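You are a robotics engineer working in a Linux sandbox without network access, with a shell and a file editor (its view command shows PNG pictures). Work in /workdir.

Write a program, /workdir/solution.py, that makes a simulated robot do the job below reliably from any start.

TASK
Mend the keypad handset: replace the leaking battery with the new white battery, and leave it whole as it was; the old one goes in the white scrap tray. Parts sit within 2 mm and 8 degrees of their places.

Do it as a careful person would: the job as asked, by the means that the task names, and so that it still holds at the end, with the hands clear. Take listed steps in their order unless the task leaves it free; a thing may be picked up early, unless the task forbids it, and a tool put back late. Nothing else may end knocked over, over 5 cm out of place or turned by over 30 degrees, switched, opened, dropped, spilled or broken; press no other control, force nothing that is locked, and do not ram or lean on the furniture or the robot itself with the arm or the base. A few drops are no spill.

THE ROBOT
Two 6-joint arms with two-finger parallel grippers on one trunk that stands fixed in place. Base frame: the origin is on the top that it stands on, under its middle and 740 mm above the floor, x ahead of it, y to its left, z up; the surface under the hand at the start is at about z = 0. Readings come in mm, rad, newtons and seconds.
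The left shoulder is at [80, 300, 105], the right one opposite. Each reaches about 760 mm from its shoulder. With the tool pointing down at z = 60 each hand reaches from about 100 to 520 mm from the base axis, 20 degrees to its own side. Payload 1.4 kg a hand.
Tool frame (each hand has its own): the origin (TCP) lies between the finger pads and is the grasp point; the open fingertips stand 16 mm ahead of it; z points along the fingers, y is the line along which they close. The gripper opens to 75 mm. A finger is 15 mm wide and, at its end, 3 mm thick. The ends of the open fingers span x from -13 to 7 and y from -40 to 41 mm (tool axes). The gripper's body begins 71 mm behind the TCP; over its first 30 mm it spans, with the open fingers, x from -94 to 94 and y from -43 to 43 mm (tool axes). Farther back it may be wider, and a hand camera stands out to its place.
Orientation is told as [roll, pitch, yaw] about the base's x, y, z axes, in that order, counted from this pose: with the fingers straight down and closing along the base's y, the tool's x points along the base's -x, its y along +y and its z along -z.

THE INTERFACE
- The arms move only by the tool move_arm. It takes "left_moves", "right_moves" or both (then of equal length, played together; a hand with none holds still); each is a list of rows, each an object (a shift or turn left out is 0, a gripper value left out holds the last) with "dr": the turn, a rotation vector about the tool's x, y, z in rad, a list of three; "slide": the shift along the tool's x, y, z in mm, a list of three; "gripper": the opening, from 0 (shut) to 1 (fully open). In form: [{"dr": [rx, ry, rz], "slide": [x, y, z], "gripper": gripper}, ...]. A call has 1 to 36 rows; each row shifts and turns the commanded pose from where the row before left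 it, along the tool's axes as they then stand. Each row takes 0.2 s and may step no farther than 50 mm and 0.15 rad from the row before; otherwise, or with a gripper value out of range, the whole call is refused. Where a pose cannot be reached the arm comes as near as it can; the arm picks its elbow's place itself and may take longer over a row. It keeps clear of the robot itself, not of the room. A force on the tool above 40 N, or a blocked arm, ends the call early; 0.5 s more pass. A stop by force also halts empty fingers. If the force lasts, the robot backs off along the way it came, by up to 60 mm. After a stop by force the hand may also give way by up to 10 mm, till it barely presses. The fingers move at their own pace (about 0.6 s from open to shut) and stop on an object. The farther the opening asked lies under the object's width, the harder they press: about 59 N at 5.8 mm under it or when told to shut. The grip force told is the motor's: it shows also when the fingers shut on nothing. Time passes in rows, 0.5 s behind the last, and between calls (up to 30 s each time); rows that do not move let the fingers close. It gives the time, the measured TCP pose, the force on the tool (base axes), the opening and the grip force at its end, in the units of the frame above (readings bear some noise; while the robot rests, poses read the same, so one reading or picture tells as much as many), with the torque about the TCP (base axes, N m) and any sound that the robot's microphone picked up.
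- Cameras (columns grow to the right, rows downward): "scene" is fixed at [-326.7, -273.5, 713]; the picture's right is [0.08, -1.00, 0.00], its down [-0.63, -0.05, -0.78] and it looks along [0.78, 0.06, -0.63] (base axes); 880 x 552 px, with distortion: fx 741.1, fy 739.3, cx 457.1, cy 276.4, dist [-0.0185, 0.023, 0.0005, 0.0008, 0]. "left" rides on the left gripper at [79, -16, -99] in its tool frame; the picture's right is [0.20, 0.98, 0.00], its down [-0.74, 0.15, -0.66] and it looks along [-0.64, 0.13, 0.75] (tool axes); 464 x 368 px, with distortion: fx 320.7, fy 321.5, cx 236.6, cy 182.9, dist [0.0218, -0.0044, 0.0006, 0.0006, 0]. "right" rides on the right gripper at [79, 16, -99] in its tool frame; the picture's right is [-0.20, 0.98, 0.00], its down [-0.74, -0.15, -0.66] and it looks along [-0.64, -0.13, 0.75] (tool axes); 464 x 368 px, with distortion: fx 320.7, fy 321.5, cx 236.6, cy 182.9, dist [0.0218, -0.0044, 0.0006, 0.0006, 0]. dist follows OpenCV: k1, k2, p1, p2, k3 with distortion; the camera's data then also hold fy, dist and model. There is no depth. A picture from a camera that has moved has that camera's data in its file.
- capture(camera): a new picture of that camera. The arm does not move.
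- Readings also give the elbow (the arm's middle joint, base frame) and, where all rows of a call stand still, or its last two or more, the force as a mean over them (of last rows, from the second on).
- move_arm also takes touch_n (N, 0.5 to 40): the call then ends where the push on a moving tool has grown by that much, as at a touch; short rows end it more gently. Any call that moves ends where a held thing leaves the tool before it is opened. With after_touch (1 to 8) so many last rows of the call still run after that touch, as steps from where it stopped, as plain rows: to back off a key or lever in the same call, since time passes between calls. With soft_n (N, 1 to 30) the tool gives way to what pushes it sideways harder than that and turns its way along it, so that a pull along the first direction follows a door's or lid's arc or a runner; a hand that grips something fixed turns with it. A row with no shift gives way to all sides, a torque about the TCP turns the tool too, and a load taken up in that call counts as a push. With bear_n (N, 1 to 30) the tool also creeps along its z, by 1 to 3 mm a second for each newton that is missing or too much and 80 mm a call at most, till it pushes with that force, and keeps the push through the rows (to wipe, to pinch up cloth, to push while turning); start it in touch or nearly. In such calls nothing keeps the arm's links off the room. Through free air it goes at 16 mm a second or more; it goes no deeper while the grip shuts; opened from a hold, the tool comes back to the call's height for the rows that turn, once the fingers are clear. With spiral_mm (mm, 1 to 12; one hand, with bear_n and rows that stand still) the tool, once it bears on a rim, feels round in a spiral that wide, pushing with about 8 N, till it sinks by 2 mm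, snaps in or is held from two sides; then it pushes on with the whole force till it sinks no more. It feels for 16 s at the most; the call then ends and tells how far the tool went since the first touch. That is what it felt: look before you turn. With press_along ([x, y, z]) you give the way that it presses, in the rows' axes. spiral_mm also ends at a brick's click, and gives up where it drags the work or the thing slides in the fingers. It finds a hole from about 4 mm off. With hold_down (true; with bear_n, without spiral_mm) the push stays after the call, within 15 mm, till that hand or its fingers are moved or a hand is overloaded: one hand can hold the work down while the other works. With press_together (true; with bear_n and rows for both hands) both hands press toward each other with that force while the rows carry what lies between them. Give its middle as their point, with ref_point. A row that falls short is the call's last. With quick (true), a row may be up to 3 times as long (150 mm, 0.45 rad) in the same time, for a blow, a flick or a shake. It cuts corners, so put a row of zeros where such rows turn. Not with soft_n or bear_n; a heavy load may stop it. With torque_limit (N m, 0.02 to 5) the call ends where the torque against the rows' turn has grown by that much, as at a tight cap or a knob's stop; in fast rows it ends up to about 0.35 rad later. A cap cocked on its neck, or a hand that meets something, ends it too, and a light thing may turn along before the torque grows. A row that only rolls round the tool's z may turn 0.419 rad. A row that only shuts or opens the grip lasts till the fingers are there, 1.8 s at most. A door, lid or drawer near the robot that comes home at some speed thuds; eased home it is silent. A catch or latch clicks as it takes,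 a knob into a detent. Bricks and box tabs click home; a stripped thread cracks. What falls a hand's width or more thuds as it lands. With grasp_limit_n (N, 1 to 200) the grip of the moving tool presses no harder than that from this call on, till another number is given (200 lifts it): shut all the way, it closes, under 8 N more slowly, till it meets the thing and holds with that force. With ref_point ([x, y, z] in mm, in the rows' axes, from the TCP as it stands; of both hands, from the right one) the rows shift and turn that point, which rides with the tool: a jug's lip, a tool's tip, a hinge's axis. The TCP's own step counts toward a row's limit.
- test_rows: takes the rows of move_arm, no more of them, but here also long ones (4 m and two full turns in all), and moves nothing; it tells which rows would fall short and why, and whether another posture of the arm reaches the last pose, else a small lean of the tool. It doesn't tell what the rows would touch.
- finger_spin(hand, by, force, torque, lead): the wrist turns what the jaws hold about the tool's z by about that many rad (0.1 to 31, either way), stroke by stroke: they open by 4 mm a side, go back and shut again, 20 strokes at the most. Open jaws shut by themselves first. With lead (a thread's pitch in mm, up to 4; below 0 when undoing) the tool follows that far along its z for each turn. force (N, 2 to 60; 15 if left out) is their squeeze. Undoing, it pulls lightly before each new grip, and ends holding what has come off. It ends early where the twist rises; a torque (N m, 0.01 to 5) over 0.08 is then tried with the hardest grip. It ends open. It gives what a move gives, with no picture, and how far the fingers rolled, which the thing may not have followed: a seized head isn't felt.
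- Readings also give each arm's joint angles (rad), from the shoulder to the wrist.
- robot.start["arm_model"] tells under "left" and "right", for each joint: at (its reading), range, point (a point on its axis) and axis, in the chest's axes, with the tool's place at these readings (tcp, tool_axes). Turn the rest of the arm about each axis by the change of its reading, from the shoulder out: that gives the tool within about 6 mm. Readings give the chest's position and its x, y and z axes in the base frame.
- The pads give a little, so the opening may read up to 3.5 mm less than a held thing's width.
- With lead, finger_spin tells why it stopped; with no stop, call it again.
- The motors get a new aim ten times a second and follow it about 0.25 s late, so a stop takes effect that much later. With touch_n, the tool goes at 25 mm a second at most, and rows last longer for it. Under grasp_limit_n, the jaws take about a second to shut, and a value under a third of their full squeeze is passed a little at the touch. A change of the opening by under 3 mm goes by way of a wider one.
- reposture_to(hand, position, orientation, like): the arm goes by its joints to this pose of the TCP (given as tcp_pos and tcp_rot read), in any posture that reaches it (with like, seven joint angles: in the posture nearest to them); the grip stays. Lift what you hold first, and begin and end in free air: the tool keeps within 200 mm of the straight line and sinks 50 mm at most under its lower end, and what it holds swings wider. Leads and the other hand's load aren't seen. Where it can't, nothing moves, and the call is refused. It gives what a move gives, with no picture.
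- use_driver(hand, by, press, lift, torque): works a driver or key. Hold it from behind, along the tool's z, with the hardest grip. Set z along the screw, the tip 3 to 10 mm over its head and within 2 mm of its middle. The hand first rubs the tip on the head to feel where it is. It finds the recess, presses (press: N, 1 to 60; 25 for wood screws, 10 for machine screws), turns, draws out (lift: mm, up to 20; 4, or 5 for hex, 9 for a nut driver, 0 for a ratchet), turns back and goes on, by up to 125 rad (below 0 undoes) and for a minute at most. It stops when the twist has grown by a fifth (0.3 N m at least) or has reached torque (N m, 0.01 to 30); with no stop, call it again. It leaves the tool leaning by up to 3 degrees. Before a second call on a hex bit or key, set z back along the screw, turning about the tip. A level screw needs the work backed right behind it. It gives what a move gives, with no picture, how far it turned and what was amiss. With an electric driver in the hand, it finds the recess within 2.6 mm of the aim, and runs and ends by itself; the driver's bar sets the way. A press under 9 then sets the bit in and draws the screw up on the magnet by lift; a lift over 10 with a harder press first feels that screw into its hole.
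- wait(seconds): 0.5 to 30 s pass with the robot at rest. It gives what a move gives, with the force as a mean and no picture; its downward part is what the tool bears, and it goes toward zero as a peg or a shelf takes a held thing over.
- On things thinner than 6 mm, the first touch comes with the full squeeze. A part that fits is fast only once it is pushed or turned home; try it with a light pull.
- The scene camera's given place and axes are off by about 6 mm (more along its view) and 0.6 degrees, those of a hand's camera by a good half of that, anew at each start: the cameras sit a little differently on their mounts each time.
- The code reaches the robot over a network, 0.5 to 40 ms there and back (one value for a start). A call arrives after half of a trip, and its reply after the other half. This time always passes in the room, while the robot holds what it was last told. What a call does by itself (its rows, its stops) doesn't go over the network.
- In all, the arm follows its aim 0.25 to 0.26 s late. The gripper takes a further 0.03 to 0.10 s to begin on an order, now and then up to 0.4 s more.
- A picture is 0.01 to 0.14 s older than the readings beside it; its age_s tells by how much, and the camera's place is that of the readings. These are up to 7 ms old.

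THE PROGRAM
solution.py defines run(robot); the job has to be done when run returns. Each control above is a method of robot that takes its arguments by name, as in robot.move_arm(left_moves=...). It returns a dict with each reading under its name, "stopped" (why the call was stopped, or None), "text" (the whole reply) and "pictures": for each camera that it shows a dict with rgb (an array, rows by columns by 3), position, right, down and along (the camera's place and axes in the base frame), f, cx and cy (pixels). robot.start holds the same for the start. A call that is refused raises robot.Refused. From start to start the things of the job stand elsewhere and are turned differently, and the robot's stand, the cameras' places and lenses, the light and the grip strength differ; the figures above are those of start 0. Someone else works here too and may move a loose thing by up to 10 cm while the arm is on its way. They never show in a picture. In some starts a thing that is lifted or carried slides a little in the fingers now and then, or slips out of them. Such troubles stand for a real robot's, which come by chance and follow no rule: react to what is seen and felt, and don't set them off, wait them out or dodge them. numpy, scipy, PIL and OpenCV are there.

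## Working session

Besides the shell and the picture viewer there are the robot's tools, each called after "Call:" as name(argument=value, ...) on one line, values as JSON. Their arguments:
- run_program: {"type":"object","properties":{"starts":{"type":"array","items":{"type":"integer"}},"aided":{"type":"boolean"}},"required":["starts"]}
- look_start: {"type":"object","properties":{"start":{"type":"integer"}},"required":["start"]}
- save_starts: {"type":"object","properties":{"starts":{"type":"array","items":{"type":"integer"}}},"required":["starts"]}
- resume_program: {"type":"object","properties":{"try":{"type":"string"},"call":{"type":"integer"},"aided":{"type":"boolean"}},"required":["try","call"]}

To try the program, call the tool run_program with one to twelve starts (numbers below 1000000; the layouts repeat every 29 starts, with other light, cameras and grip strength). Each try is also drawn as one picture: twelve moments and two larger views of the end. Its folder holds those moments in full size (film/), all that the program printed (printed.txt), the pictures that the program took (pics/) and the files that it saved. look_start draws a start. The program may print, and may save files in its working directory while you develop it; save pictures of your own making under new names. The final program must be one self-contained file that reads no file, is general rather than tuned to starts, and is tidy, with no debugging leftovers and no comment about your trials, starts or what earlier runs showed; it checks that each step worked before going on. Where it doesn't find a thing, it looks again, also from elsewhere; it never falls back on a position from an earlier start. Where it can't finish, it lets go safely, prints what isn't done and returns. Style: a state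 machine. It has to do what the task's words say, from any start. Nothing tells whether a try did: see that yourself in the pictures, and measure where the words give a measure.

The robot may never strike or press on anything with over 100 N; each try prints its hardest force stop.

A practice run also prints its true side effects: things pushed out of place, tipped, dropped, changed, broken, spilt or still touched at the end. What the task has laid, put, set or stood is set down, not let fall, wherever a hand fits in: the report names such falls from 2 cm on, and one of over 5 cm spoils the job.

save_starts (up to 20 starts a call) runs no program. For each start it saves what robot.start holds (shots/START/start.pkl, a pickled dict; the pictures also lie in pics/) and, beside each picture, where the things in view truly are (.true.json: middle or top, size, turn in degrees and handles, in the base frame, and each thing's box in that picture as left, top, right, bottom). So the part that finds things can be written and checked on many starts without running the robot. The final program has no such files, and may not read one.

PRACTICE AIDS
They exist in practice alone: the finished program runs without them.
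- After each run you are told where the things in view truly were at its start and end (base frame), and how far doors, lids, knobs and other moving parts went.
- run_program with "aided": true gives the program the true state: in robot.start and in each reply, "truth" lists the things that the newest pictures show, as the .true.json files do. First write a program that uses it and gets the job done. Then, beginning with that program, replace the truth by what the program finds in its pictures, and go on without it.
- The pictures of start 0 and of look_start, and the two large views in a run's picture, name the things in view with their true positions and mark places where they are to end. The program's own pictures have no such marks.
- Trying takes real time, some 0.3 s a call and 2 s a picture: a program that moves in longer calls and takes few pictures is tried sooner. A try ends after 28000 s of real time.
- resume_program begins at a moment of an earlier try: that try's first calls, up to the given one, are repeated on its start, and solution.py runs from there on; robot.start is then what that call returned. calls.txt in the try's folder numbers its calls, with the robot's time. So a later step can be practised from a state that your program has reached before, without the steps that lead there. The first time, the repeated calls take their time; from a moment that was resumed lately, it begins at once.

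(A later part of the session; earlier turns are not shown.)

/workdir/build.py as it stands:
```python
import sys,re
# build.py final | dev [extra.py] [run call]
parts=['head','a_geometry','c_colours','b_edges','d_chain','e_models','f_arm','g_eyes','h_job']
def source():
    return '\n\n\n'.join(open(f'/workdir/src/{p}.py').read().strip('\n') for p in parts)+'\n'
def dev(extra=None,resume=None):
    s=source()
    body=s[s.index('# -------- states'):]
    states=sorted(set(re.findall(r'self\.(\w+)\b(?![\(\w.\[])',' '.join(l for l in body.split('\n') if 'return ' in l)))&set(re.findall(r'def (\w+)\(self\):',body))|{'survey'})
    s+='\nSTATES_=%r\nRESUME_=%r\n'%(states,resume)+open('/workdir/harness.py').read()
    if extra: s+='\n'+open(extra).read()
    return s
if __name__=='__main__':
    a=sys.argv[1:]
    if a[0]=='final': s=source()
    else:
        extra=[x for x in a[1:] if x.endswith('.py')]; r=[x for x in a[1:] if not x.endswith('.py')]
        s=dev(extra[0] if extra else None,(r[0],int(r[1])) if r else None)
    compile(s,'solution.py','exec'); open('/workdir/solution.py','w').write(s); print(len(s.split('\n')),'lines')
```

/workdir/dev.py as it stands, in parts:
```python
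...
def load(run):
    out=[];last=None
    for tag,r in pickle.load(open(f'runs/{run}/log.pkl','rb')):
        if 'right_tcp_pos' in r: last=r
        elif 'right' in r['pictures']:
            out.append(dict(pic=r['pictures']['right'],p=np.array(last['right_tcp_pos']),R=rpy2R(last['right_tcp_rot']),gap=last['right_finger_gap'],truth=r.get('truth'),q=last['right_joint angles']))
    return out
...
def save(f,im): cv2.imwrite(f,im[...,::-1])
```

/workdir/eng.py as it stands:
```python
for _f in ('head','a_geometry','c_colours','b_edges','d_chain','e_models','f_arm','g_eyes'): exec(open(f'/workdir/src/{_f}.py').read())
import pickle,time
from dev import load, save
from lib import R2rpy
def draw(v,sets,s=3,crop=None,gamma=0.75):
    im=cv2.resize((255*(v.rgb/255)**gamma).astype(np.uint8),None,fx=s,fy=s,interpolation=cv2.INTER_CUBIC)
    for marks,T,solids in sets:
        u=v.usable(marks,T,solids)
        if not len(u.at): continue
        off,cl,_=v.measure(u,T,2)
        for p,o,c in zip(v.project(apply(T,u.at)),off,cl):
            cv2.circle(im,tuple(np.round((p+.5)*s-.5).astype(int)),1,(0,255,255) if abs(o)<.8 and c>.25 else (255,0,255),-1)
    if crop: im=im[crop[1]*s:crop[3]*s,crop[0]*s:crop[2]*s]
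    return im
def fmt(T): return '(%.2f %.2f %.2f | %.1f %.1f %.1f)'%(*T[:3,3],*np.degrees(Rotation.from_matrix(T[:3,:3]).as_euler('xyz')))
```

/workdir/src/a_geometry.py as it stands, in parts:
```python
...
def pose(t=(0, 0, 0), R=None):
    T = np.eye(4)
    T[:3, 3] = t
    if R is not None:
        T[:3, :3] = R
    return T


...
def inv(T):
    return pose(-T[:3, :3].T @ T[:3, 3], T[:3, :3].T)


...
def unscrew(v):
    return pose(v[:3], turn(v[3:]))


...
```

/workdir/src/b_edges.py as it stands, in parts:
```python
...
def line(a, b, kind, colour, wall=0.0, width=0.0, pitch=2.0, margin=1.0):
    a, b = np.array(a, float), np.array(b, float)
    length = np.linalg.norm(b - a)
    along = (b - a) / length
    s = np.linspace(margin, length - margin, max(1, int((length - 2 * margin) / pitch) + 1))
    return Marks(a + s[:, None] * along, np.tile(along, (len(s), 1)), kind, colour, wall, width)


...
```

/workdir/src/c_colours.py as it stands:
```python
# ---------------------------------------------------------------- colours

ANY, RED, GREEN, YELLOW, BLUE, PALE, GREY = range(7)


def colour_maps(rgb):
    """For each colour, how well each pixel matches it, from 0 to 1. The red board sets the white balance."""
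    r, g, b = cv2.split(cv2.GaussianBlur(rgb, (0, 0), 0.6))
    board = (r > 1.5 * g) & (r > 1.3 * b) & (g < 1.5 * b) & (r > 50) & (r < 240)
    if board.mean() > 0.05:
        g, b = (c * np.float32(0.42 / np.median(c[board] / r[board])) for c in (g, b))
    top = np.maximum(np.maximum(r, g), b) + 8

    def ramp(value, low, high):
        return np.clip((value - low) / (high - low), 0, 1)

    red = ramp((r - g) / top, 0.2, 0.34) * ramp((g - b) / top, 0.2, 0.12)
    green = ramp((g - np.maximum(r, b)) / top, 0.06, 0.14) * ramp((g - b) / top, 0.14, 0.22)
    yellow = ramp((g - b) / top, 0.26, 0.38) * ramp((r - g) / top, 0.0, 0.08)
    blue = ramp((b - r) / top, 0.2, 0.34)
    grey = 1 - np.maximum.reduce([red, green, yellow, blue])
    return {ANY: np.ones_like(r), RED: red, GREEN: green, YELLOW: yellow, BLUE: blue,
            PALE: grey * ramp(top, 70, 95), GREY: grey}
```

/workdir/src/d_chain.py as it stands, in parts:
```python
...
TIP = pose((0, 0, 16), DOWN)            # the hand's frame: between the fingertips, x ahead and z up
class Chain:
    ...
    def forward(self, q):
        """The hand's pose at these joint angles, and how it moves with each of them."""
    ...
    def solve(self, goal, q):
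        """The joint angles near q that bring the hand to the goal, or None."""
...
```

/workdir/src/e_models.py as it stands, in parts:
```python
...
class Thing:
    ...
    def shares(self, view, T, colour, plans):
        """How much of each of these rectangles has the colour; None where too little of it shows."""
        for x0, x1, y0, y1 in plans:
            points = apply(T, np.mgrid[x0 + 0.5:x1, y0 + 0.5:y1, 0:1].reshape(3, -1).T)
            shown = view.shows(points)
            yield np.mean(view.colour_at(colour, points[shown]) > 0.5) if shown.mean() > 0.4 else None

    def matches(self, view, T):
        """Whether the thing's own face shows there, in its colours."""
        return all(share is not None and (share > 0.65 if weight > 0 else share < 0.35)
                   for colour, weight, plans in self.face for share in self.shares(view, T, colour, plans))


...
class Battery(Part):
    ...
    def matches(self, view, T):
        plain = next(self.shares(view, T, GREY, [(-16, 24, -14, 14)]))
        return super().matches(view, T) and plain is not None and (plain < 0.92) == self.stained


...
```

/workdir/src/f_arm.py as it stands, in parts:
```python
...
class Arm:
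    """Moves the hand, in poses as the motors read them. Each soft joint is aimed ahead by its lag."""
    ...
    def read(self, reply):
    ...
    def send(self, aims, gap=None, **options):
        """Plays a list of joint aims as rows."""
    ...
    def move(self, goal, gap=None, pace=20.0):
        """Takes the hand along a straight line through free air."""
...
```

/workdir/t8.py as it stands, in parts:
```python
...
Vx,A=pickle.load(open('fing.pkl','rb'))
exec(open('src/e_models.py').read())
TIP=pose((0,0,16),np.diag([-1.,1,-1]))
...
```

View /workdir/v/m.png

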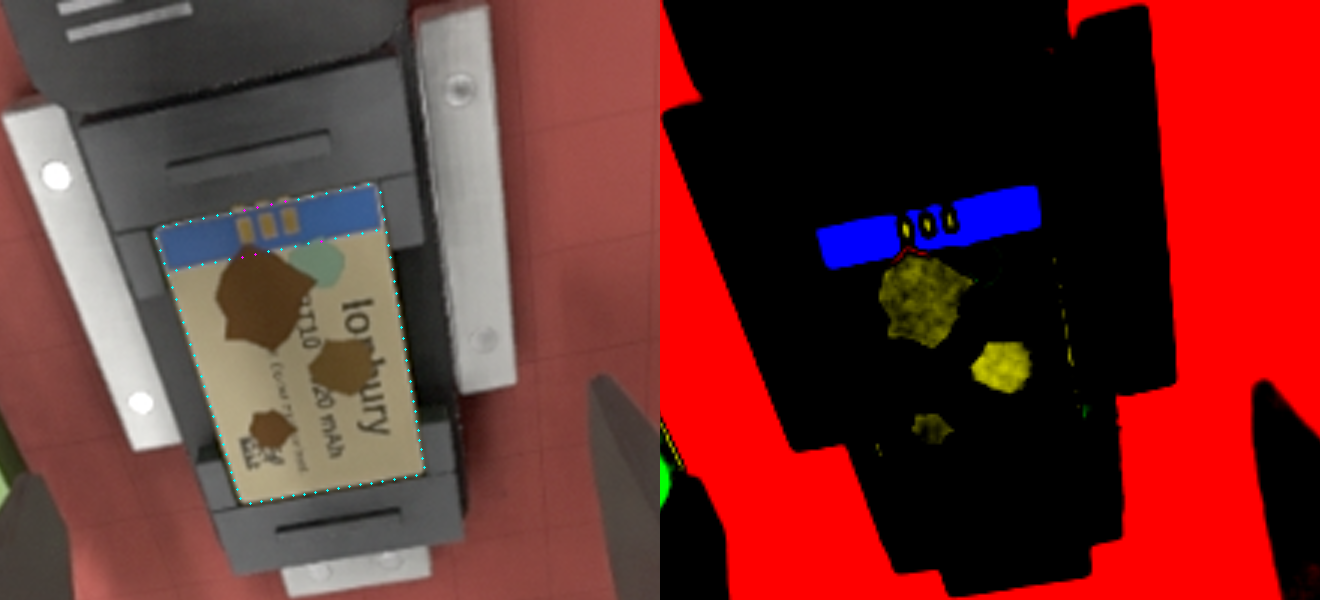

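```bash
cd /workdir; python - <<'E'
p='src/c_colours.py'; s=open(p).read()
s=s.replace("ANY, RED, GREEN, YELLOW, BLUE, PALE, GREY = range(7)","ANY, RED, GREEN, YELLOW, BLUE, BROWN, PALE, GREY = range(8)")
s=s.replace("            PALE: grey","            BROWN: ramp((r - b) / top, 0.3, 0.4) * (1 - red), PALE: grey")
open(p,'w').write(s)
p='src/e_models.py'; s=open(p).read()
s=s.replace('''        plain = next(self.shares(view, T, GREY, [(-16, 24, -14, 14)]))
        return super().matches(view, T) and plain is not None and (plain < 0.92) == self.stained''','''        stains = next(self.shares(view, T, BROWN, [(-18, 24, -14, 14)]))
        return super().matches(view, T) and stains is not None and (stains > 0.1) == self.stained''')
open(p,'w').write(s)
E
cat > jl.py <<'E'
from eng import *
def joints(rn):
    log=pickle.load(open(f'runs/{rn}/log.pkl','rb'))
    class R: start=log[0][2]
    a=Arm(R); out=[]; T=a.pose@inv(TIP); aim=a.q
    for n,(name,k,r) in enumerate(log):
        if name!='move_arm': continue
        q0=a.q; aims=[aim]
        for row in k['right_moves']:
            T=T@unscrew(np.r_[row['slide'],row['dr']]); aims.append(a.chain.solve(T@TIP,aims[-1]))
        aim=aims[-1]; a.read(r)
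        out.append(dict(n=n,q0=q0,aims=np.array(aims),q=a.q,F=a.force,grip='gripper' in k['right_moves'][0]))
        if a.stopped: T=a.pose@inv(TIP); aim=a.q
    return a,out
if __name__=='__main__':
    np.set_printoptions(precision=1,suppress=True,linewidth=200,formatter={'float':lambda x:'%6.1f'%x})
    a,o=joints(sys.argv[1] if 0 else '016_start2')
    for d in o:
        if 20<=d['n']<=34 or 52<=d['n']<=64: print(d['n'],len(d['aims'])-1,'daim',1e3*(d['aims'][-1]-d['aims'][0]),'dq',1e3*(d['q']-d['q0']),'lag',1e3*(d['aims'][-1]-d['q']))
    print(a.chain.forward(o[15]['q'])[1][:3]/1e3*10); print(a.chain.low,a.chain.high)
E
python jl.py
```

```text
20 8 daim [-392.0  377.5 -354.4  -11.7  -64.1 -397.1] dq [-384.2  357.6 -342.5  -22.4  -48.0 -380.9] lag [  -3.5    4.8   -2.5    4.6   -8.2   -9.9]
22 1 daim [  -5.0   16.6   70.7  -89.7   30.7   -3.3] dq [  -1.8   16.3   49.6  -68.3   15.8   -4.0] lag [  -6.7    5.1   18.6  -16.9    6.8   -9.2]
24 1 daim [   5.3   10.9   37.9  -55.3    1.3   16.4] dq [   3.3   13.3   33.4  -50.6    1.7    7.2] lag [  -4.7    2.7   23.1  -21.6    6.4   -0.0]
26 1 daim [   4.7  -19.7    7.0   -5.5    2.8  -13.3] dq [   3.1   -4.0   21.2  -15.2    2.4   -0.9] lag [  -3.1  -13.0    8.9  -12.0    6.8  -12.4]
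28 1 daim [   2.7   -4.3  -22.6   24.3  -14.5   -1.7] dq [  -0.5    1.3   -6.1   10.3   -5.4   -2.4] lag [   0.1  -18.6   -7.6    1.9   -2.3  -11.7]
30 1 daim [  -1.2   -2.5   -3.4    0.9   11.8   -1.2] dq [  -2.3   -4.9   -7.1    2.6    3.5   -0.5] lag [   1.2  -16.2   -3.9    0.2    6.0  -12.4]
32 1 daim [   0.0    0.0    0.0    0.0    0.0    0.0] dq [   2.4   -1.1    0.2   -2.8    1.4    0.3] lag [  -1.1  -15.1   -4.1    3.1    4.6  -12.7]
34 2 daim [   9.9    6.8   -9.9    4.2   -6.5 -109.9] dq [   1.6   -0.6    0.3   -1.4   -8.3  -38.4] lag [   7.2   -7.6  -14.2    8.6    6.3  -84.3]
52 5 daim [ 226.1  108.5 -123.5   40.5    4.6  218.0] dq [ 222.0   86.0 -125.6   39.5    1.0  215.9] lag [   2.3    7.6   -8.2    8.3   10.8    1.4]
54 2 daim [   5.7   14.5   83.5  -95.6  -23.6  -16.9] dq [   7.8    9.8   67.1  -78.3   -3.8   -2.2] lag [   0.2   12.3    8.1   -8.9   -9.0  -13.4]
56 1 daim [  -8.5   11.6   31.1  -47.0   -3.6   -2.6] dq [  -5.3   19.1   33.5  -47.8   -7.3   -5.1] lag [  -3.0    4.9    5.7   -8.2   -5.3  -10.8]
58 1 daim [  -5.3  -26.5  -18.0   19.3   11.3   11.2] dq [  -2.5    0.7   -8.7   13.2    2.3   -1.5] lag [  -5.8  -22.2   -3.6   -2.1    3.7    1.8]
60 1 daim [  -1.7   -3.5    2.2   -8.1    6.6    0.0] dq [  -0.1   -3.7   -1.3   -3.5    3.2    1.8] lag [  -7.4  -22.1   -0.1   -6.6    7.1    0.1]
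62 1 daim [   0.0    0.0    0.0    0.0    0.0    0.0] dq [  -0.4   -3.3    1.5   -3.5    3.1    1.6] lag [  -7.0  -18.7   -1.7   -3.2    4.0   -1.5]
64 2 daim [   9.4    6.7   -9.6    3.8   -7.5 -110.4] dq [   4.3    0.1   -5.7    4.1  -10.9  -73.6] lag [  -2.0  -12.1   -5.6   -3.4    7.4  -38.3]
[[  -1.5   -0.8   -3.0   -2.4    0.7   -0.0]
 [   3.1   -0.3   -1.2   -1.0   -1.7    0.4]
 [   0.0   -3.3   -2.1    0.3   -0.2    0.0]]
[  -2.6   -1.5    0.0   -1.5    0.0   -2.1] [   3.0    2.1    3.1    1.5    3.1    2.1]
```

```bash
cd /workdir; cat > t13.py <<'E'
from jl import *
np.set_printoptions(precision=1,suppress=True,linewidth=200,formatter={'float':lambda x:'%6.1f'%x})
a,o=joints('016_start2'); log=pickle.load(open(f'runs/016_start2/log.pkl','rb'))
tl=0
for d in o:
    r=log[d['n']][2]
    J=a.chain.forward(d['q'])[1]; 
    T=a.chain.forward(d['q'])[0]; F=d['F']; M=1000*np.array(r['right_torque'])+np.cross(16*T[:3,2],F)
    tau=-J.T@np.r_[F,M]
    if 18<=d['n']<=32 or 49<=d['n']<=62: print(d['n'],len(d['aims'])-1,'t %.2f'%r['t'],'lag',1e3*(d['aims'][-1]-d['q']),'tau/K',1e3*tau/Arm.STIFFNESS,'cart',(a.chain.forward(d['aims'][-1])[0]-T)[:3,3])
print(log[22][2]['text'])
E
python t13.py
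```

```text
18 15 t 44.20 lag [   4.2  -15.1    9.4   -6.1    7.9    6.4] tau/K [   2.7    0.9   10.3   60.8   -4.5   -2.0] cart [  -0.4   -0.5    1.2]
20 8 t 47.10 lag [  -3.5    4.8   -2.5    4.6   -8.2   -9.9] tau/K [  -2.5   -4.0  -25.3 -152.9    1.5    4.7] cart [  -0.6   -0.4   -0.7]
22 1 t 49.00 lag [  -6.7    5.1   18.6  -16.9    6.8   -9.2] tau/K [   1.2    1.0    0.8   -9.8    2.5   -2.4] cart [  -0.3   -4.3   -6.3]
24 1 t 50.50 lag [  -4.7    2.7   23.1  -21.6    6.4   -0.0] tau/K [   2.8    2.2    4.2    3.2   -9.5   10.4] cart [  -0.9   -3.4   -6.6]
26 1 t 51.80 lag [  -3.1  -13.0    8.9  -12.0    6.8  -12.4] tau/K [   4.5   -0.6    7.1   67.3  -17.8    3.3] cart [   2.2   -2.2    1.8]
28 1 t 53.00 lag [   0.1  -18.6   -7.6    1.9   -2.3  -11.7] tau/K [  -3.8   -4.3   -8.5   -9.6    8.9   -2.4] cart [   3.1    1.2    7.8]
30 1 t 54.30 lag [   1.2  -16.2   -3.9    0.2    6.0  -12.4] tau/K [   1.8   -5.5  -19.8  -87.5  -14.5    3.9] cart [   2.5   -0.2    6.0]
32 1 t 56.00 lag [  -1.1  -15.1   -4.1    3.1    4.6  -12.7] tau/K [  -1.3    0.4    2.1   15.0    9.7   -3.3] cart [   2.1   -1.1    5.8]
49 2 t 69.20 lag [  -1.6  -15.9   -7.4    3.3    1.5   -1.8] tau/K [   0.0   -3.7   -2.5   32.7   -2.5   -2.5] cart [   2.5   -0.5    6.5]
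50 1 t 70.40 lag [  -1.7  -14.9  -10.3    7.2    7.2   -0.7] tau/K [  -0.8   -2.6   -2.5   19.0    2.5    1.2] cart [   2.3   -1.6    6.9]
52 5 t 72.40 lag [   2.3    7.6   -8.2    8.3   10.8    1.4] tau/K [   0.7   -4.7  -22.1 -115.5  -10.9   14.8] cart [   0.3   -1.1   -0.6]
54 2 t 74.00 lag [   0.2   12.3    8.1   -8.9   -9.0  -13.4] tau/K [   2.9    3.6    8.7   19.6   -7.4   -1.0] cart [  -1.8    0.5   -5.9]
56 1 t 75.30 lag [  -3.0    4.9    5.7   -8.2   -5.3  -10.8] tau/K [   0.4    7.8   20.9   70.4   10.5  -10.7] cart [  -0.1   -0.6   -3.0]
58 1 t 76.40 lag [  -5.8  -22.2   -3.6   -2.1    3.7    1.8] tau/K [  -4.2   -6.7  -20.5  -77.2   11.5   -2.5] cart [   4.4   -1.1    7.9]
60 1 t 77.50 lag [  -7.4  -22.1   -0.1   -6.6    7.1    0.1] tau/K [   0.8   -3.6  -10.0  -37.1   -4.9    3.9] cart [   4.8   -2.2    6.9]
62 1 t 79.40 lag [  -7.0  -18.7   -1.7   -3.2    4.0   -1.5] tau/K [  -2.3    1.8   12.3   73.3   10.7   -5.7] cart [   4.0   -1.9    6.3]
t: 49.0
left_tcp_pos: [395.2, 295.1, 121.3]
left_tcp_rot: [-0.011, 0.017, 0.004]
left_wrist_force: [-0.2, 0.3, 0.4]
left_torque: [0.01, -0.02, 0.01]
left_finger_gap: 75.0
left_gripper_force: 0.0
left_joint angles: [0.009, 0.436, 0.0, 1.309, 1.412, 1.56, 0.01]
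left_elbow: [190.1, 297.9, 345.2]
right_tcp_pos: [374.1, -156.7, 50.6]
right_tcp_rot: [0.026, -0.027, 0.016]
right_wrist_force: [0.0, -0.2, 0.7]
right_torque: [0.02, 0.07, -0.03]
right_finger_gap: 64.1
right_gripper_force: 0.0
right_joint angles: [0.377, 0.435, 0.0, 1.587, 1.087, 1.557, 0.361]
right_elbow: [184.1, -251.3, 346.9]
right joints allow a turn about the tool's z of: [1.745, -2.443]
chest position: [0.0, 0.1, 105.0]
chest axes: [[1.0, 0.0, 0.0], [0.0, 1.0, 0.0], [0.0, 0.0, 1.0]]
```

```bash
cd /workdir; cat > x1.py <<'E'
def experiment(j):
    a=j.arm; rng=np.random.default_rng(1)
    base=pose((374,-160,70))
    a.move(base,60)
    for k in range(60):
        size=[15,15,4,2,1][k%5]
        goal=pose(base[:3,3]+rng.uniform(-1,1,3)*[.3,.3,1]*15) if size==15 else pose(a.chain.forward(a.aim)[0][:3,3]+rng.uniform(-1,1,3)*size*2)
        q=a.joints(goal)
        n=[1,4][(k//5)%2]
        a.send(np.linspace(a.aim,q,n+1)[1:])
        a.send([a.aim])
        if k%3==0: a.send([a.aim]*4)
E
python build.py dev x1.py
```

```text
1172 lines
```

Call:
run_program(starts=[2,7], aided=true)

```text
start 2: the program ran to its end; ended at 132 s after 141 calls; force stops 0; side effects: none; picture: runs/017_start2/film.png
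truly, at the start (base frame, mm): new white battery middle [220.0, -240.0, 19.0], turned 0.0 degrees; green battery cover middle [375.0, -160.0, 23.0], turned 0.0 degrees; scrap top [510.0, -160.0, 13.0], turned 0.0 degrees; battery change leaflet middle [404.0, 148.0, 133.0], turned 0.0 degrees; red work board middle [360.0, -180.0, 8.0], turned 0.0 degrees; keypad handset middle [360.0, -160.0, 19.0], turned 0.0 degrees; white scrap tray middle [510.0, -160.0, 19.0], turned 0.0 degrees; yellow polishing cloth middle [789.0, 108.0, 16.0]
truly, at the end (base frame, mm): new white battery middle [220.0, -240.0, 19.0], turned 0.0 degrees; green battery cover middle [375.0, -160.0, 23.0], turned 0.0 degrees; scrap top [510.0, -160.0, 13.0], turned 0.0 degrees; keypad handset middle [360.0, -160.0, 19.0], turned 0.0 degrees; red work board middle [360.0, -180.0, 8.0], turned 0.0 degrees; white scrap tray middle [510.0, -160.0, 19.0], turned 0.0 degrees; battery change leaflet middle [404.0, 148.0, 133.0], turned 0.0 degrees; yellow polishing cloth middle [789.0, 108.0, 16.0]
calls 141 pics 0 real 174 t 132.4 states 0 finds 0

start 7: the program ran to its end; ended at 135 s after 141 calls; force stops 0; side effects: none; picture: runs/017_start7/film.png
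truly, at the start (base frame, mm): new white battery middle [220.0, -240.0, 19.0], turned 0.0 degrees; green battery cover middle [375.0, -160.0, 23.0], turned 0.0 degrees; scrap top [510.0, -160.0, 13.0], turned 0.0 degrees; red work board middle [360.0, -180.0, 8.0], turned 0.0 degrees; keypad handset middle [360.0, -160.0, 19.0], turned 0.0 degrees; battery change leaflet middle [411.0, 123.0, 133.0], turned -6.0 degrees; white scrap tray middle [510.0, -160.0, 19.0], turned 0.0 degrees; yellow polishing cloth middle [789.0, 108.0, 16.0]
truly, at the end (base frame, mm): green battery cover middle [375.0, -160.0, 23.0], turned 0.0 degrees; scrap top [510.0, -160.0, 13.0], turned 0.0 degrees; keypad handset middle [360.0, -160.0, 19.0], turned 0.0 degrees; red work board middle [360.0, -180.0, 8.0], turned 0.0 degrees; white scrap tray middle [510.0, -160.0, 19.0], turned 0.0 degrees; battery change leaflet middle [411.0, 123.0, 133.0], turned -6.0 degrees; yellow polishing cloth middle [789.0, 108.0, 16.0]
calls 141 pics 0 real 178 t 134.6 states 0 finds 0
```

```bash
cd /workdir; cat > t13.py <<'E'
from jl import *
np.set_printoptions(precision=1,suppress=True,linewidth=200,formatter={'float':lambda x:'%5.1f'%x})
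a,o=joints('017_start2')
for d in o[:42]:
    da=1e3*(d['aims'][-1]-d['aims'][0])
    print(len(d['aims'])-1,('daim %s'%da if np.abs(da).max()>.01 else 'still'+' '*37),'dq',1e3*(d['q']-d['q0']),'lag',1e3*(d['aims'][-1]-d['q']))
E
python t13.py
```

```text
8 daim [368.6  -3.9 151.0 -164.9  16.2 366.6] dq [362.7 -16.2 145.9 -152.6   4.3 357.7] lag [  5.9  12.4   5.1 -12.3  11.9   8.9]
1 daim [  5.7   2.2  24.5 -27.9  -7.0   4.7] dq [ 10.8   0.8  27.2 -32.1   0.6  10.8] lag [  0.8  13.8   2.4  -8.0   4.3   2.8]
1 still                                      dq [  0.3  -0.2   0.3  -0.1  -0.0  -1.7] lag [  0.5  14.0   2.0  -7.9   4.3   4.5]
4 still                                      dq [ -0.3   1.9  -2.0   2.0  -0.7  -0.3] lag [  0.8  12.2   4.0  -9.9   5.0   4.8]
1 daim [-17.5   3.3 -38.1  34.9  -0.0 -17.5] dq [ -6.3   0.8 -13.5  15.3   1.1  -2.3] lag [-10.5  14.7 -20.6   9.6   3.9 -10.5]
1 still                                      dq [ -0.3   1.1  -1.6   0.5   0.0   1.7] lag [-10.2  13.6 -19.0   9.1   3.9 -12.2]
1 daim [ -8.2  17.8 -29.3  11.5  -0.0  -8.2] dq [-10.7  15.3 -30.2   7.7   0.6  -7.7] lag [ -7.8  16.1 -18.1  13.0   3.3 -12.7]
1 still                                      dq [  0.1   0.9  -1.3   0.4   0.0   0.1] lag [ -7.8  15.1 -16.8  12.5   3.3 -12.8]
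1 daim [  8.3 -11.7  16.0  -4.3   0.0   8.3] dq [  3.0  -0.8   0.2  -1.1  -1.5   1.0] lag [ -2.5   4.3  -1.0   9.3   4.8  -5.5]
1 still                                      dq [  0.5   1.1  -1.1   1.6   1.5   0.5] lag [ -3.0   3.1   0.1   7.7   3.3  -6.0]
4 still                                      dq [  0.0   0.0   0.0   0.0   0.0   0.0] lag [ -3.0   3.1   0.1   7.7   3.3  -6.0]
1 daim [  3.4  -0.7   4.1  -3.5   0.0   3.4] dq [  1.0  -0.5  -0.4  -2.1  -2.1  -1.0] lag [ -0.5   2.9   4.6   6.3   5.3  -1.5]
1 still                                      dq [  0.1  -0.7   1.4  -0.3   0.9   0.1] lag [ -0.6   3.6   3.2   6.7   4.4  -1.6]
4 daim [ -3.2 -24.4  39.1 -14.7  -0.0  -3.2] dq [ -3.3  -1.9  30.7   1.2   0.1   0.6] lag [ -0.5 -18.9  11.6  -9.3   4.3  -5.4]
1 still                                      dq [  0.2   0.2   0.1  -0.3  -0.0   0.2] lag [ -0.7 -19.1  11.5  -9.0   4.3  -5.7]
4 daim [  4.9  -9.5 -27.7  37.2   0.0   4.9] dq [  4.2 -10.6  -7.3  20.4   1.1   1.2] lag [ -0.0 -18.0  -8.9   7.8   3.2  -2.0]
1 still                                      dq [ -0.2   0.1  -0.5  -0.3  -1.9  -0.2] lag [  0.1 -18.1  -8.4   8.1   5.0  -1.8]
4 still                                      dq [ -0.1   0.4  -0.9   0.6   0.0  -0.1] lag [  0.2 -18.4  -7.5   7.5   5.0  -1.7]
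4 daim [  2.8 -14.8  -9.4  24.2   0.0   2.8] dq [  0.8 -14.9 -10.4  22.5   1.1   0.8] lag [  2.2 -18.3  -6.6   9.2   4.0   0.3]
1 still                                      dq [ -0.0  -2.3   1.4  -1.6  -1.1   0.0] lag [  2.2 -16.0  -7.9  10.9   5.1   0.3]
4 daim [  0.9  16.8 -25.3   8.5   0.0   0.9] dq [ -0.2   2.2 -27.6  12.4  -0.3  -2.1] lag [  3.3  -1.3  -5.7   7.0   5.4   3.3]
1 still                                      dq [  0.6  -1.7   1.7  -1.9   0.7   0.6] lag [  2.7   0.4  -7.4   8.9   4.7   2.7]
4 daim [ -2.5  -5.6   0.5   5.0  -0.0  -2.5] dq [ -1.0  -0.3  -1.4   6.8  -0.9   1.0] lag [  1.3  -4.9  -5.5   7.1   5.5  -0.7]
1 still                                      dq [ -0.2  -0.1   0.6  -0.5   0.0  -0.2] lag [  1.5  -4.7  -6.1   7.6   5.5  -0.5]
4 still                                      dq [  0.0  -0.0  -0.4   0.4   0.0   0.0] lag [  1.5  -4.7  -5.7   7.2   5.5  -0.5]
1 daim [ -7.0  13.1  35.6 -48.7  -0.0  -7.0] dq [ -2.8   1.3  21.1 -32.7   0.8  -0.8] lag [ -2.7   7.1   8.9  -8.8   4.7  -6.7]
1 still                                      dq [  0.1  -0.2   0.5   0.7  -0.4   0.1] lag [ -2.8   7.3   8.4  -9.4   5.1  -6.8]
1 daim [  8.6  14.4 -55.8  41.4   0.0   8.6] dq [  4.1   9.3 -34.6  24.3   0.4   0.1] lag [  1.7  12.4 -12.8   7.6   4.7   1.7]
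1 still                                      dq [  0.0  -0.7   0.7  -1.8   0.7   0.0] lag [  1.6  13.1 -13.5   9.5   4.0   1.6]
1 daim [  8.2 -27.6  42.3 -14.8   0.0   8.2] dq [  4.4  -0.7  20.0  -2.6  -1.2   2.4] lag [  5.4 -13.8   8.8  -2.7   5.1   7.4]
1 still                                      dq [  1.1   0.5   2.2   0.8   0.8   1.1] lag [  4.3 -14.3   6.6  -3.5   4.4   6.3]
4 still                                      dq [  0.1  -0.4   0.6  -0.2  -0.0   0.1] lag [  4.2 -13.9   6.1  -3.3   4.4   6.2]
1 daim [  6.2 -11.9   5.7   6.2   0.0   6.2] dq [  3.6  -4.7  -2.7   4.8  -1.2   3.6] lag [  6.8 -21.0  14.4  -1.9   5.6   8.8]
1 still                                      dq [  0.4  -1.7   1.9  -1.1   0.4   0.4] lag [  6.4 -19.3  12.6  -0.8   5.2   8.4]
1 daim [ -2.7  -0.2  -5.1   5.3  -0.0  -2.7] dq [ -1.0   1.0  -1.5   2.3  -0.7  -1.0] lag [  4.7 -20.5   8.9   2.1   5.9   6.7]
1 still                                      dq [  0.0   0.0   0.0   0.0   0.0   0.0] lag [  4.7 -20.5   8.9   2.1   5.9   6.7]
4 daim [-11.6  29.5  -8.7 -20.8  -0.0 -11.6] dq [ -4.6  -0.6   4.9  -8.0   1.5  -0.6] lag [ -2.4   9.6  -4.7 -10.7   4.4  -4.4]
1 still                                      dq [  0.0   0.0   0.0   0.0   0.0   0.0] lag [ -2.4   9.6  -4.7 -10.7   4.4  -4.4]
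4 still                                      dq [ -0.0  -0.0   0.0  -0.0   0.0  -0.0] lag [ -2.4   9.6  -4.7 -10.7   4.4  -4.4]
4 daim [  9.9  -7.8  19.6 -11.8   0.0   9.9] dq [  5.4   0.5   6.3 -10.0   0.2   1.4] lag [  2.1   1.3   8.5 -12.4   4.3   4.1]
1 still                                      dq [ -0.1   0.5  -0.6   1.0  -0.4  -0.1] lag [  2.1   0.8   9.1 -13.4   4.6   4.2]
4 daim [-16.3   9.4 -32.7  23.3  -0.0 -16.3] dq [ -7.6  -1.4  -8.3   2.5   0.7  -1.6] lag [ -6.6  11.5 -15.3   7.4   3.9 -10.6]
```

```bash
cd /workdir; cat > t13.py <<'E'
from jl import *
rows=[]
for rn in ('017_start2','017_start7'):
    a,o=joints(rn); ims=[]
    for j in range(4):
        im=np.full((260,400,3),255,np.uint8); Q=np.array([d['q'][j] for d in o[1:]]); lo,hi=Q.min(),Q.max()
        for y in range(-30,31,10): cv2.line(im,(0,130-4*y),(400,130-4*y),(200,200,200) if y else (0,0,0))
        for d in o[1:]:
            dq=d['q'][j]-d['q0'][j]; da=d['aims'][-1][j]-d['aims'][0][j]
            if abs(dq)>.004 and abs(da)>1e-4:
                p=(int(10+380*(d['q'][j]-lo)/(hi-lo)),int(130-4000*(d['aims'][-1][j]-d['q'][j])))
                cv2.circle(im,p,int(2+abs(dq)*100),(255,0,0) if dq>0 else (0,0,255),-1 if len(d['aims'])==2 else 1)
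        cv2.putText(im,'j%d range %.0f'%(j+1,1e3*(hi-lo)),(5,15),0,.5,(0,0,0)); ims.append(im)
    rows.append(np.hstack(ims))
save('v/m.png',np.vstack(rows))
E
python t13.py
```

```text
(no output)
```

View /workdir/v/m.png

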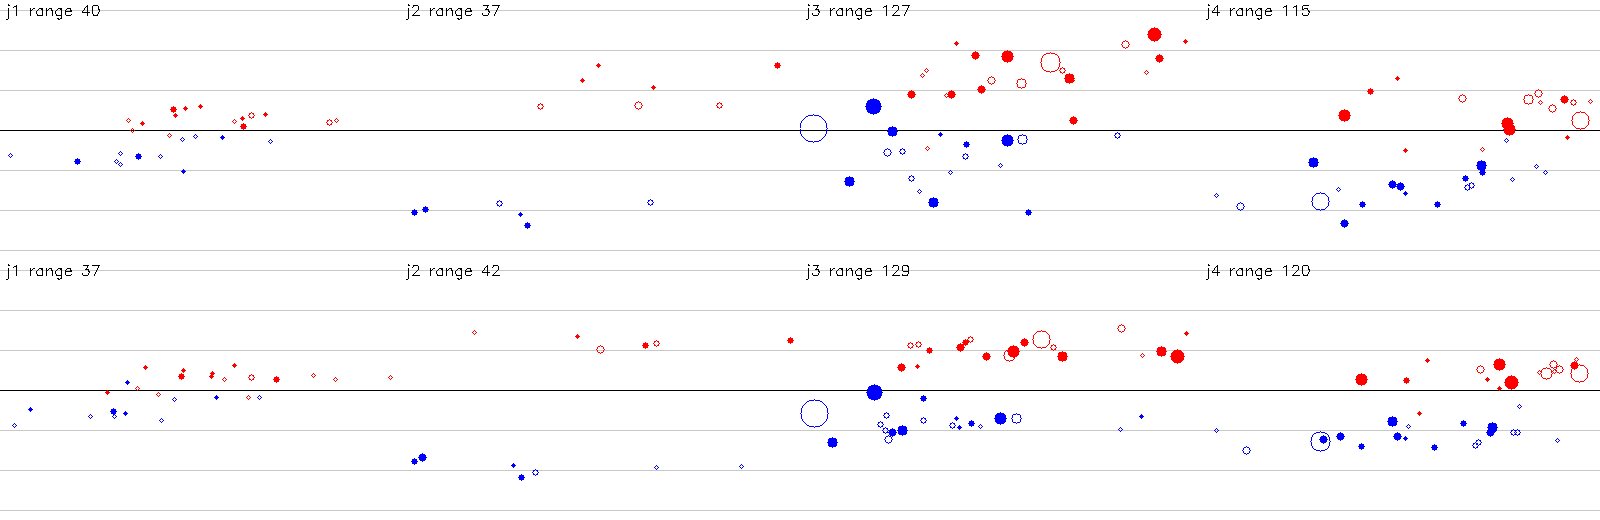

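```bash
cd /workdir; python build.py dev 016_start2 79
```

```text
1159 lines
```

Call:
resume_program(try="016_start2", call=79)

```text
start 2: the program ran to its end; ended at 216 s after 149 calls; force stops 1, the hardest at 40 N; side effects: none; picture: runs/018_start2/film.png
truly, at the start (base frame, mm): new white battery middle [220.0, -240.0, 19.0], turned 0.0 degrees; green battery cover middle [375.0, -160.0, 23.0], turned 0.0 degrees; scrap top [510.0, -160.0, 13.0], turned 0.0 degrees; battery change leaflet middle [404.0, 148.0, 133.0], turned 0.0 degrees; red work board middle [360.0, -180.0, 8.0], turned 0.0 degrees; keypad handset middle [360.0, -160.0, 19.0], turned 0.0 degrees; white scrap tray middle [510.0, -160.0, 19.0], turned 0.0 degrees; yellow polishing cloth middle [789.0, 108.0, 16.0]
truly, at the end (base frame, mm): green battery cover middle [375.0, -160.0, 23.0], turned 0.0 degrees; leaking battery middle [527.0, -156.0, 24.0], turned 1.0 degrees; scrap top [513.0, -161.0, 13.0], turned 2.0 degrees; keypad handset middle [360.0, -160.0, 19.0], turned 0.0 degrees; red work board middle [360.0, -180.0, 8.0], turned 0.0 degrees; battery change leaflet middle [404.0, 148.0, 133.0], turned 0.0 degrees; white scrap tray middle [513.0, -161.0, 19.0], turned 2.0 degrees; yellow polishing cloth middle [789.0, 108.0, 16.0]
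calls 149 pics 68 real 283 t 215.9 states 27 finds 5
```

```bash
cd /workdir; cat > tr.sh <<'E'
#!/bin/bash
# tr.sh run from-regex n-lines [nomove]
awk -v p="$2" '$0~p{f=1} f' runs/$1/trace.txt | { if [ -n "$4" ]; then grep -v "move miss"; else cat; fi; } | head -$3 | sed 's/ hold (\([^)]*\))/ h(\1)/' | cut -c1-190
E
chmod +x tr.sh; ./tr.sh 018_start2 "== carry .leak" 14; for p in "new battery" "yellow lid" "green cover"; do ./tr.sh 018_start2 "== fit_in .$p" 40 1 | awk '/== find|== leave/{exit} {print}' | sed 's/hand ([^)]*)//'; done
```

```text
== carry [leaking battery put in the scrap tray] call 91 t=101.6
    move miss [ 3.64  1.23 -4.88] [ 0.93 -2.98 -0.06] F [-0.5  0.1 -1.2] gap 33.2
  look#14 hand (145.64 1.12 17.96 | 1.1 -1.5 0.1) h(0.95 0.10 5.24 | -0.3 -0.5 -0.5) 0.73/64 err (-3.81 1.23 13.23 | 0.8 -2.0 0.1)
== set_down [leaking battery put in the scrap tray] call 93 t=104.3
    move miss [16.13  3.09  6.71] [ 1.31 -5.39  0.07] F [-5.7 -0.9 -0.5] gap 33.2
  look#16 hand (166.96 3.49 17.12 | 2.1 -5.7 -0.0) h(1.16 0.09 5.07 | -0.4 -0.2 -0.6) 0.89/64 err (17.32 3.67 12.28 | 1.8 -5.9 -0.1)
    move miss [15.49  5.91  8.26] [ 1.64 -5.1   0.26] F [7.9 1.6 4.4] gap 33.2
  look#18 UNPLACED hand (164.52 5.83 11.69 | 2.0 -4.9 0.3) h(1.27 0.07 4.94 | -0.5 -0.2 -0.5) 0.83/64 err (15.06 6.00 6.71 | 1.6 -5.1 0.2)
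      >> None right hand out of reach, approached as far as the arm can: row 1 (row 1: the arm can't take that pose from this posture; short by 0.0 mm and 0.07 rad)
    grip (46,)  (164.32 5.16 11.69 | 2.1 -4.9 0.2) F [4.5 1.2 1.4] gap 45.9
== check [leaking battery put in the scrap tray] call 98 t=109.1
    move miss [-1.39 -0.29 -0.1 ] [ 1.52 -4.05 -0.1 ] F [7.4 1.3 2.1] gap 45.9
    move miss [-2.02 -0.21 -3.8 ] [  3.6  -10.67   0.16] F [7.9 2.1 0.6] gap 75.0
  look#22 hand (165.99 3.15 40.07 | 3.6 -11.0 -0.2)
== fit_in [new battery fitted] call 126 t=134.5
      >> None stops so far: 1, the hardest at 40 N
  look#49  h(-0.51 0.27 3.81 | -0.6 0.4 0.2) 1.00/68 err (-0.48 -2.29 7.57 | -0.3 0.0 -0.2)
      >> None stops so far: 1, the hardest at 40 N
  look#51  h(-0.52 0.29 3.83 | -0.6 0.4 0.2) 1.00/69 err (-0.28 -1.27 6.96 | -0.1 0.2 -0.1)
      >> None stops so far: 1, the hardest at 40 N
  look#53  h(-0.54 0.29 3.80 | -0.6 0.5 0.2) 1.00/69 err (0.37 0.22 7.74 | 0.0 0.1 0.1)
      >> None stops so far: 1, the hardest at 40 N
  look#55  h(-0.52 0.29 3.80 | -0.6 0.1 0.2) 1.00/68 err (1.06 0.63 6.07 | 0.1 -0.7 0.1)
      >> None stops so far: 1, the hardest at 40 N
  look#57  h(-0.52 0.29 3.82 | -0.6 0.0 0.2) 1.00/68 err (0.86 0.43 6.22 | 0.2 -0.6 0.1)
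      >> None stops so far: 1, the hardest at 40 N
  look#59  h(-0.53 0.29 3.83 | -0.6 0.0 0.2) 1.00/68 err (0.91 0.39 6.25 | 0.1 -0.5 0.1)
      >> None stops so far: 1, the hardest at 40 N
  look#61  h(-0.53 0.29 3.84 | -0.6 0.0 0.2) 1.00/68 err (0.88 0.29 6.24 | 0.3 -0.4 -0.1)
      >> None stops so far: 1, the hardest at 40 N
  look#63  h(-0.54 0.29 3.89 | -0.6 -0.7 0.2) 1.00/68 err (0.82 0.21 5.80 | 0.3 -1.1 -0.0)
      >> None stops so far: 1, the hardest at 40 N
    push ((0, 0, -5),) {'rows': 3} (13.86 -1.12 12.86 | 0.9 -0.1 -0.2) F [-1.2  0.4  0.5] gap 33.0
  look#65  h(-0.45 0.28 3.81 | -0.6 -1.4 0.1) 1.00/68 err (-1.14 -0.54 2.13 | 0.2 -1.5 -0.1)
      >> None stops so far: 1, the hardest at 40 N
    push ((0, 0, -1),) {'rows': 2} (13.66 -0.43 11.97 | 0.9 -0.1 -0.2) F [3.9 1.6 2.2] gap 33.0
      >> None stops so far: 1, the hardest at 40 N
    grip (46,)  (14.10 -0.63 11.57 | 0.9 -0.2 -0.2) F [1.7 1.5 0.8] gap 45.9
== check [new battery fitted] call 146 t=148.4
      >> None stops so far: 1, the hardest at 40 N
      >> None stops so far: 1, the hardest at 40 N
  look#70 
    sight new battery True (13.46 -0.42 15.84 | 0.2 -1.5 -0.1) 0.87/100
== fit_in [yellow lid fitted] call 167 t=165.8
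      >> None stops so far: 1, the hardest at 40 N
  look#90  h(-1.11 -0.15 7.83 | 1.5 -0.1 -0.7) 0.97/79 err (-1.82 -0.65 4.34 | 0.2 0.2 -0.1)
      >> None stops so far: 1, the hardest at 40 N
  look#92  h(-1.17 -0.10 7.92 | 1.7 -0.1 -0.6) 0.96/80 err (-1.17 -0.82 3.78 | -0.0 0.3 0.2)
      >> None stops so far: 1, the hardest at 40 N
  look#94  h(-1.23 -0.05 7.98 | 1.9 0.1 -0.4) 0.99/81 err (1.17 0.51 5.54 | 0.3 0.0 0.1)
      >> None stops so far: 1, the hardest at 40 N
  look#96  h(-1.28 -0.03 8.08 | 2.1 0.0 -0.3) 1.00/81 err (-0.34 0.35 3.01 | 0.4 0.1 0.3)
      >> None stops so far: 1, the hardest at 40 N
  look#98  h(-1.46 -0.04 8.35 | 2.2 0.3 -0.2) 0.99/81 err (-0.28 0.01 1.62 | 0.1 0.0 0.0)
      >> None stops so far: 1, the hardest at 40 N
  look#100  h(-1.39 0.03 8.25 | 2.4 0.2 -0.1) 1.00/81 err (-0.12 -0.24 1.24 | 0.2 -0.1 0.1)
      >> None stops so far: 1, the hardest at 40 N
    push ((0, 0, -5),) {'rows': 3} (15.86 -0.65 10.75 | -2.1 -0.3 0.2) F [0.5 1.1 3. ] gap 40.8
  look#102  h(-1.39 0.06 8.26 | 2.6 0.1 -0.0) 1.00/81 err (-0.16 -0.21 1.19 | 0.4 -0.1 0.2)
      >> None stops so far: 1, the hardest at 40 N
    push ((0, 0, -10),) {'rows': 3} (15.33 -0.51 9.80 | -2.3 -0.3 0.3) F [-0.1 -0.1  7.1] gap 40.8
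  look#104  h(-1.49 0.06 8.40 | 2.6 0.3 0.0) 0.99/81 err (-0.33 -0.26 0.91 | 0.5 -0.1 0.3)
      >> None heard: snap / stops so far: 1, the hardest at 40 N
    push ((0, 0, -20),) {'rows': 3} (15.59 -1.49 8.48 | -2.1 -0.8 0.2) F [ 1.6  1.5 12.2] gap 40.8
  look#106  h(-1.39 0.09 8.34 | 2.7 0.6 0.0) 0.90/81 err (-0.56 -0.33 -0.01 | 0.7 -0.2 0.3)
      >> None stops so far: 1, the hardest at 40 N
    push ((0, 0, -1),) {'rows': 2} (15.80 -1.03 11.53 | -1.8 -0.8 0.2) F [3.4 1.8 3.8] gap 40.8
      >> None stops so far: 1, the hardest at 40 N
    grip (54,)  (15.30 -0.96 10.53 | -1.9 -0.8 0.3) F [0.4 0.9 1.8] gap 53.7
== check [yellow lid fitted] call 187 t=179.8
      >> None stops so far: 1, the hardest at 40 N
      >> None stops so far: 1, the hardest at 40 N
  look#111 
    sight yellow lid True (13.82 -0.23 17.67 | 0.7 -0.2 0.4) 1.00/100
== fit_in [green cover fitted] call 212 t=202.2
      >> None stops so far: 1, the hardest at 40 N
  look#135  h(-0.15 0.16 8.61 | -0.0 0.3 0.1) 1.00/158 err (-0.70 -2.28 12.54 | -0.4 0.2 -0.1)
      >> None stops so far: 1, the hardest at 40 N
  look#137  h(-0.10 0.09 8.53 | 0.0 0.3 0.1) 1.00/158 err (-0.12 -0.48 12.28 | -0.1 -0.1 0.1)
      >> None stops so far: 1, the hardest at 40 N
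  look#139  h(-0.06 0.10 8.45 | 0.0 0.2 0.1) 1.00/158 err (0.02 0.31 8.98 | 0.0 -0.1 0.0)
      >> None heard: snap / stops so far: 1, the hardest at 40 N
  look#141  h(-0.07 0.09 8.45 | 0.0 0.2 0.1) 0.94/158 err (0.16 0.05 0.68 | -0.0 -0.1 0.0)
      >> None stops so far: 1, the hardest at 40 N
    push ((0, 0, -5),) {'rows': 3} (15.04 -0.38 11.28 | -0.2 -0.3 -0.0) F [0.2 0.8 3.7] gap 49.1
  look#143  h(-0.03 0.08 8.42 | 0.0 0.2 0.1) 0.94/158 err (0.34 0.05 -0.12 | -0.0 -0.1 0.0)
      >> None stops so far: 1, the hardest at 40 N
    push ((0, 0, -1),) {'rows': 2} (14.86 0.33 11.51 | 0.2 -0.3 -0.0) F [2.1 0.9 2. ] gap 49.1
      >> None stops so far: 1, the hardest at 40 N
    grip (62,)  (15.06 0.43 11.21 | 0.2 -0.3 -0.0) F [ 0.3 -0.2  1.3] gap 62.1
== check [green cover fitted] call 224 t=211.8
      >> None stops so far: 1, the hardest at 40 N
      >> None stops so far: 1, the hardest at 40 N
  look#148 
    sight green cover True (14.78 0.07 19.48 | -0.0 -0.1 0.1) 1.00/199
```

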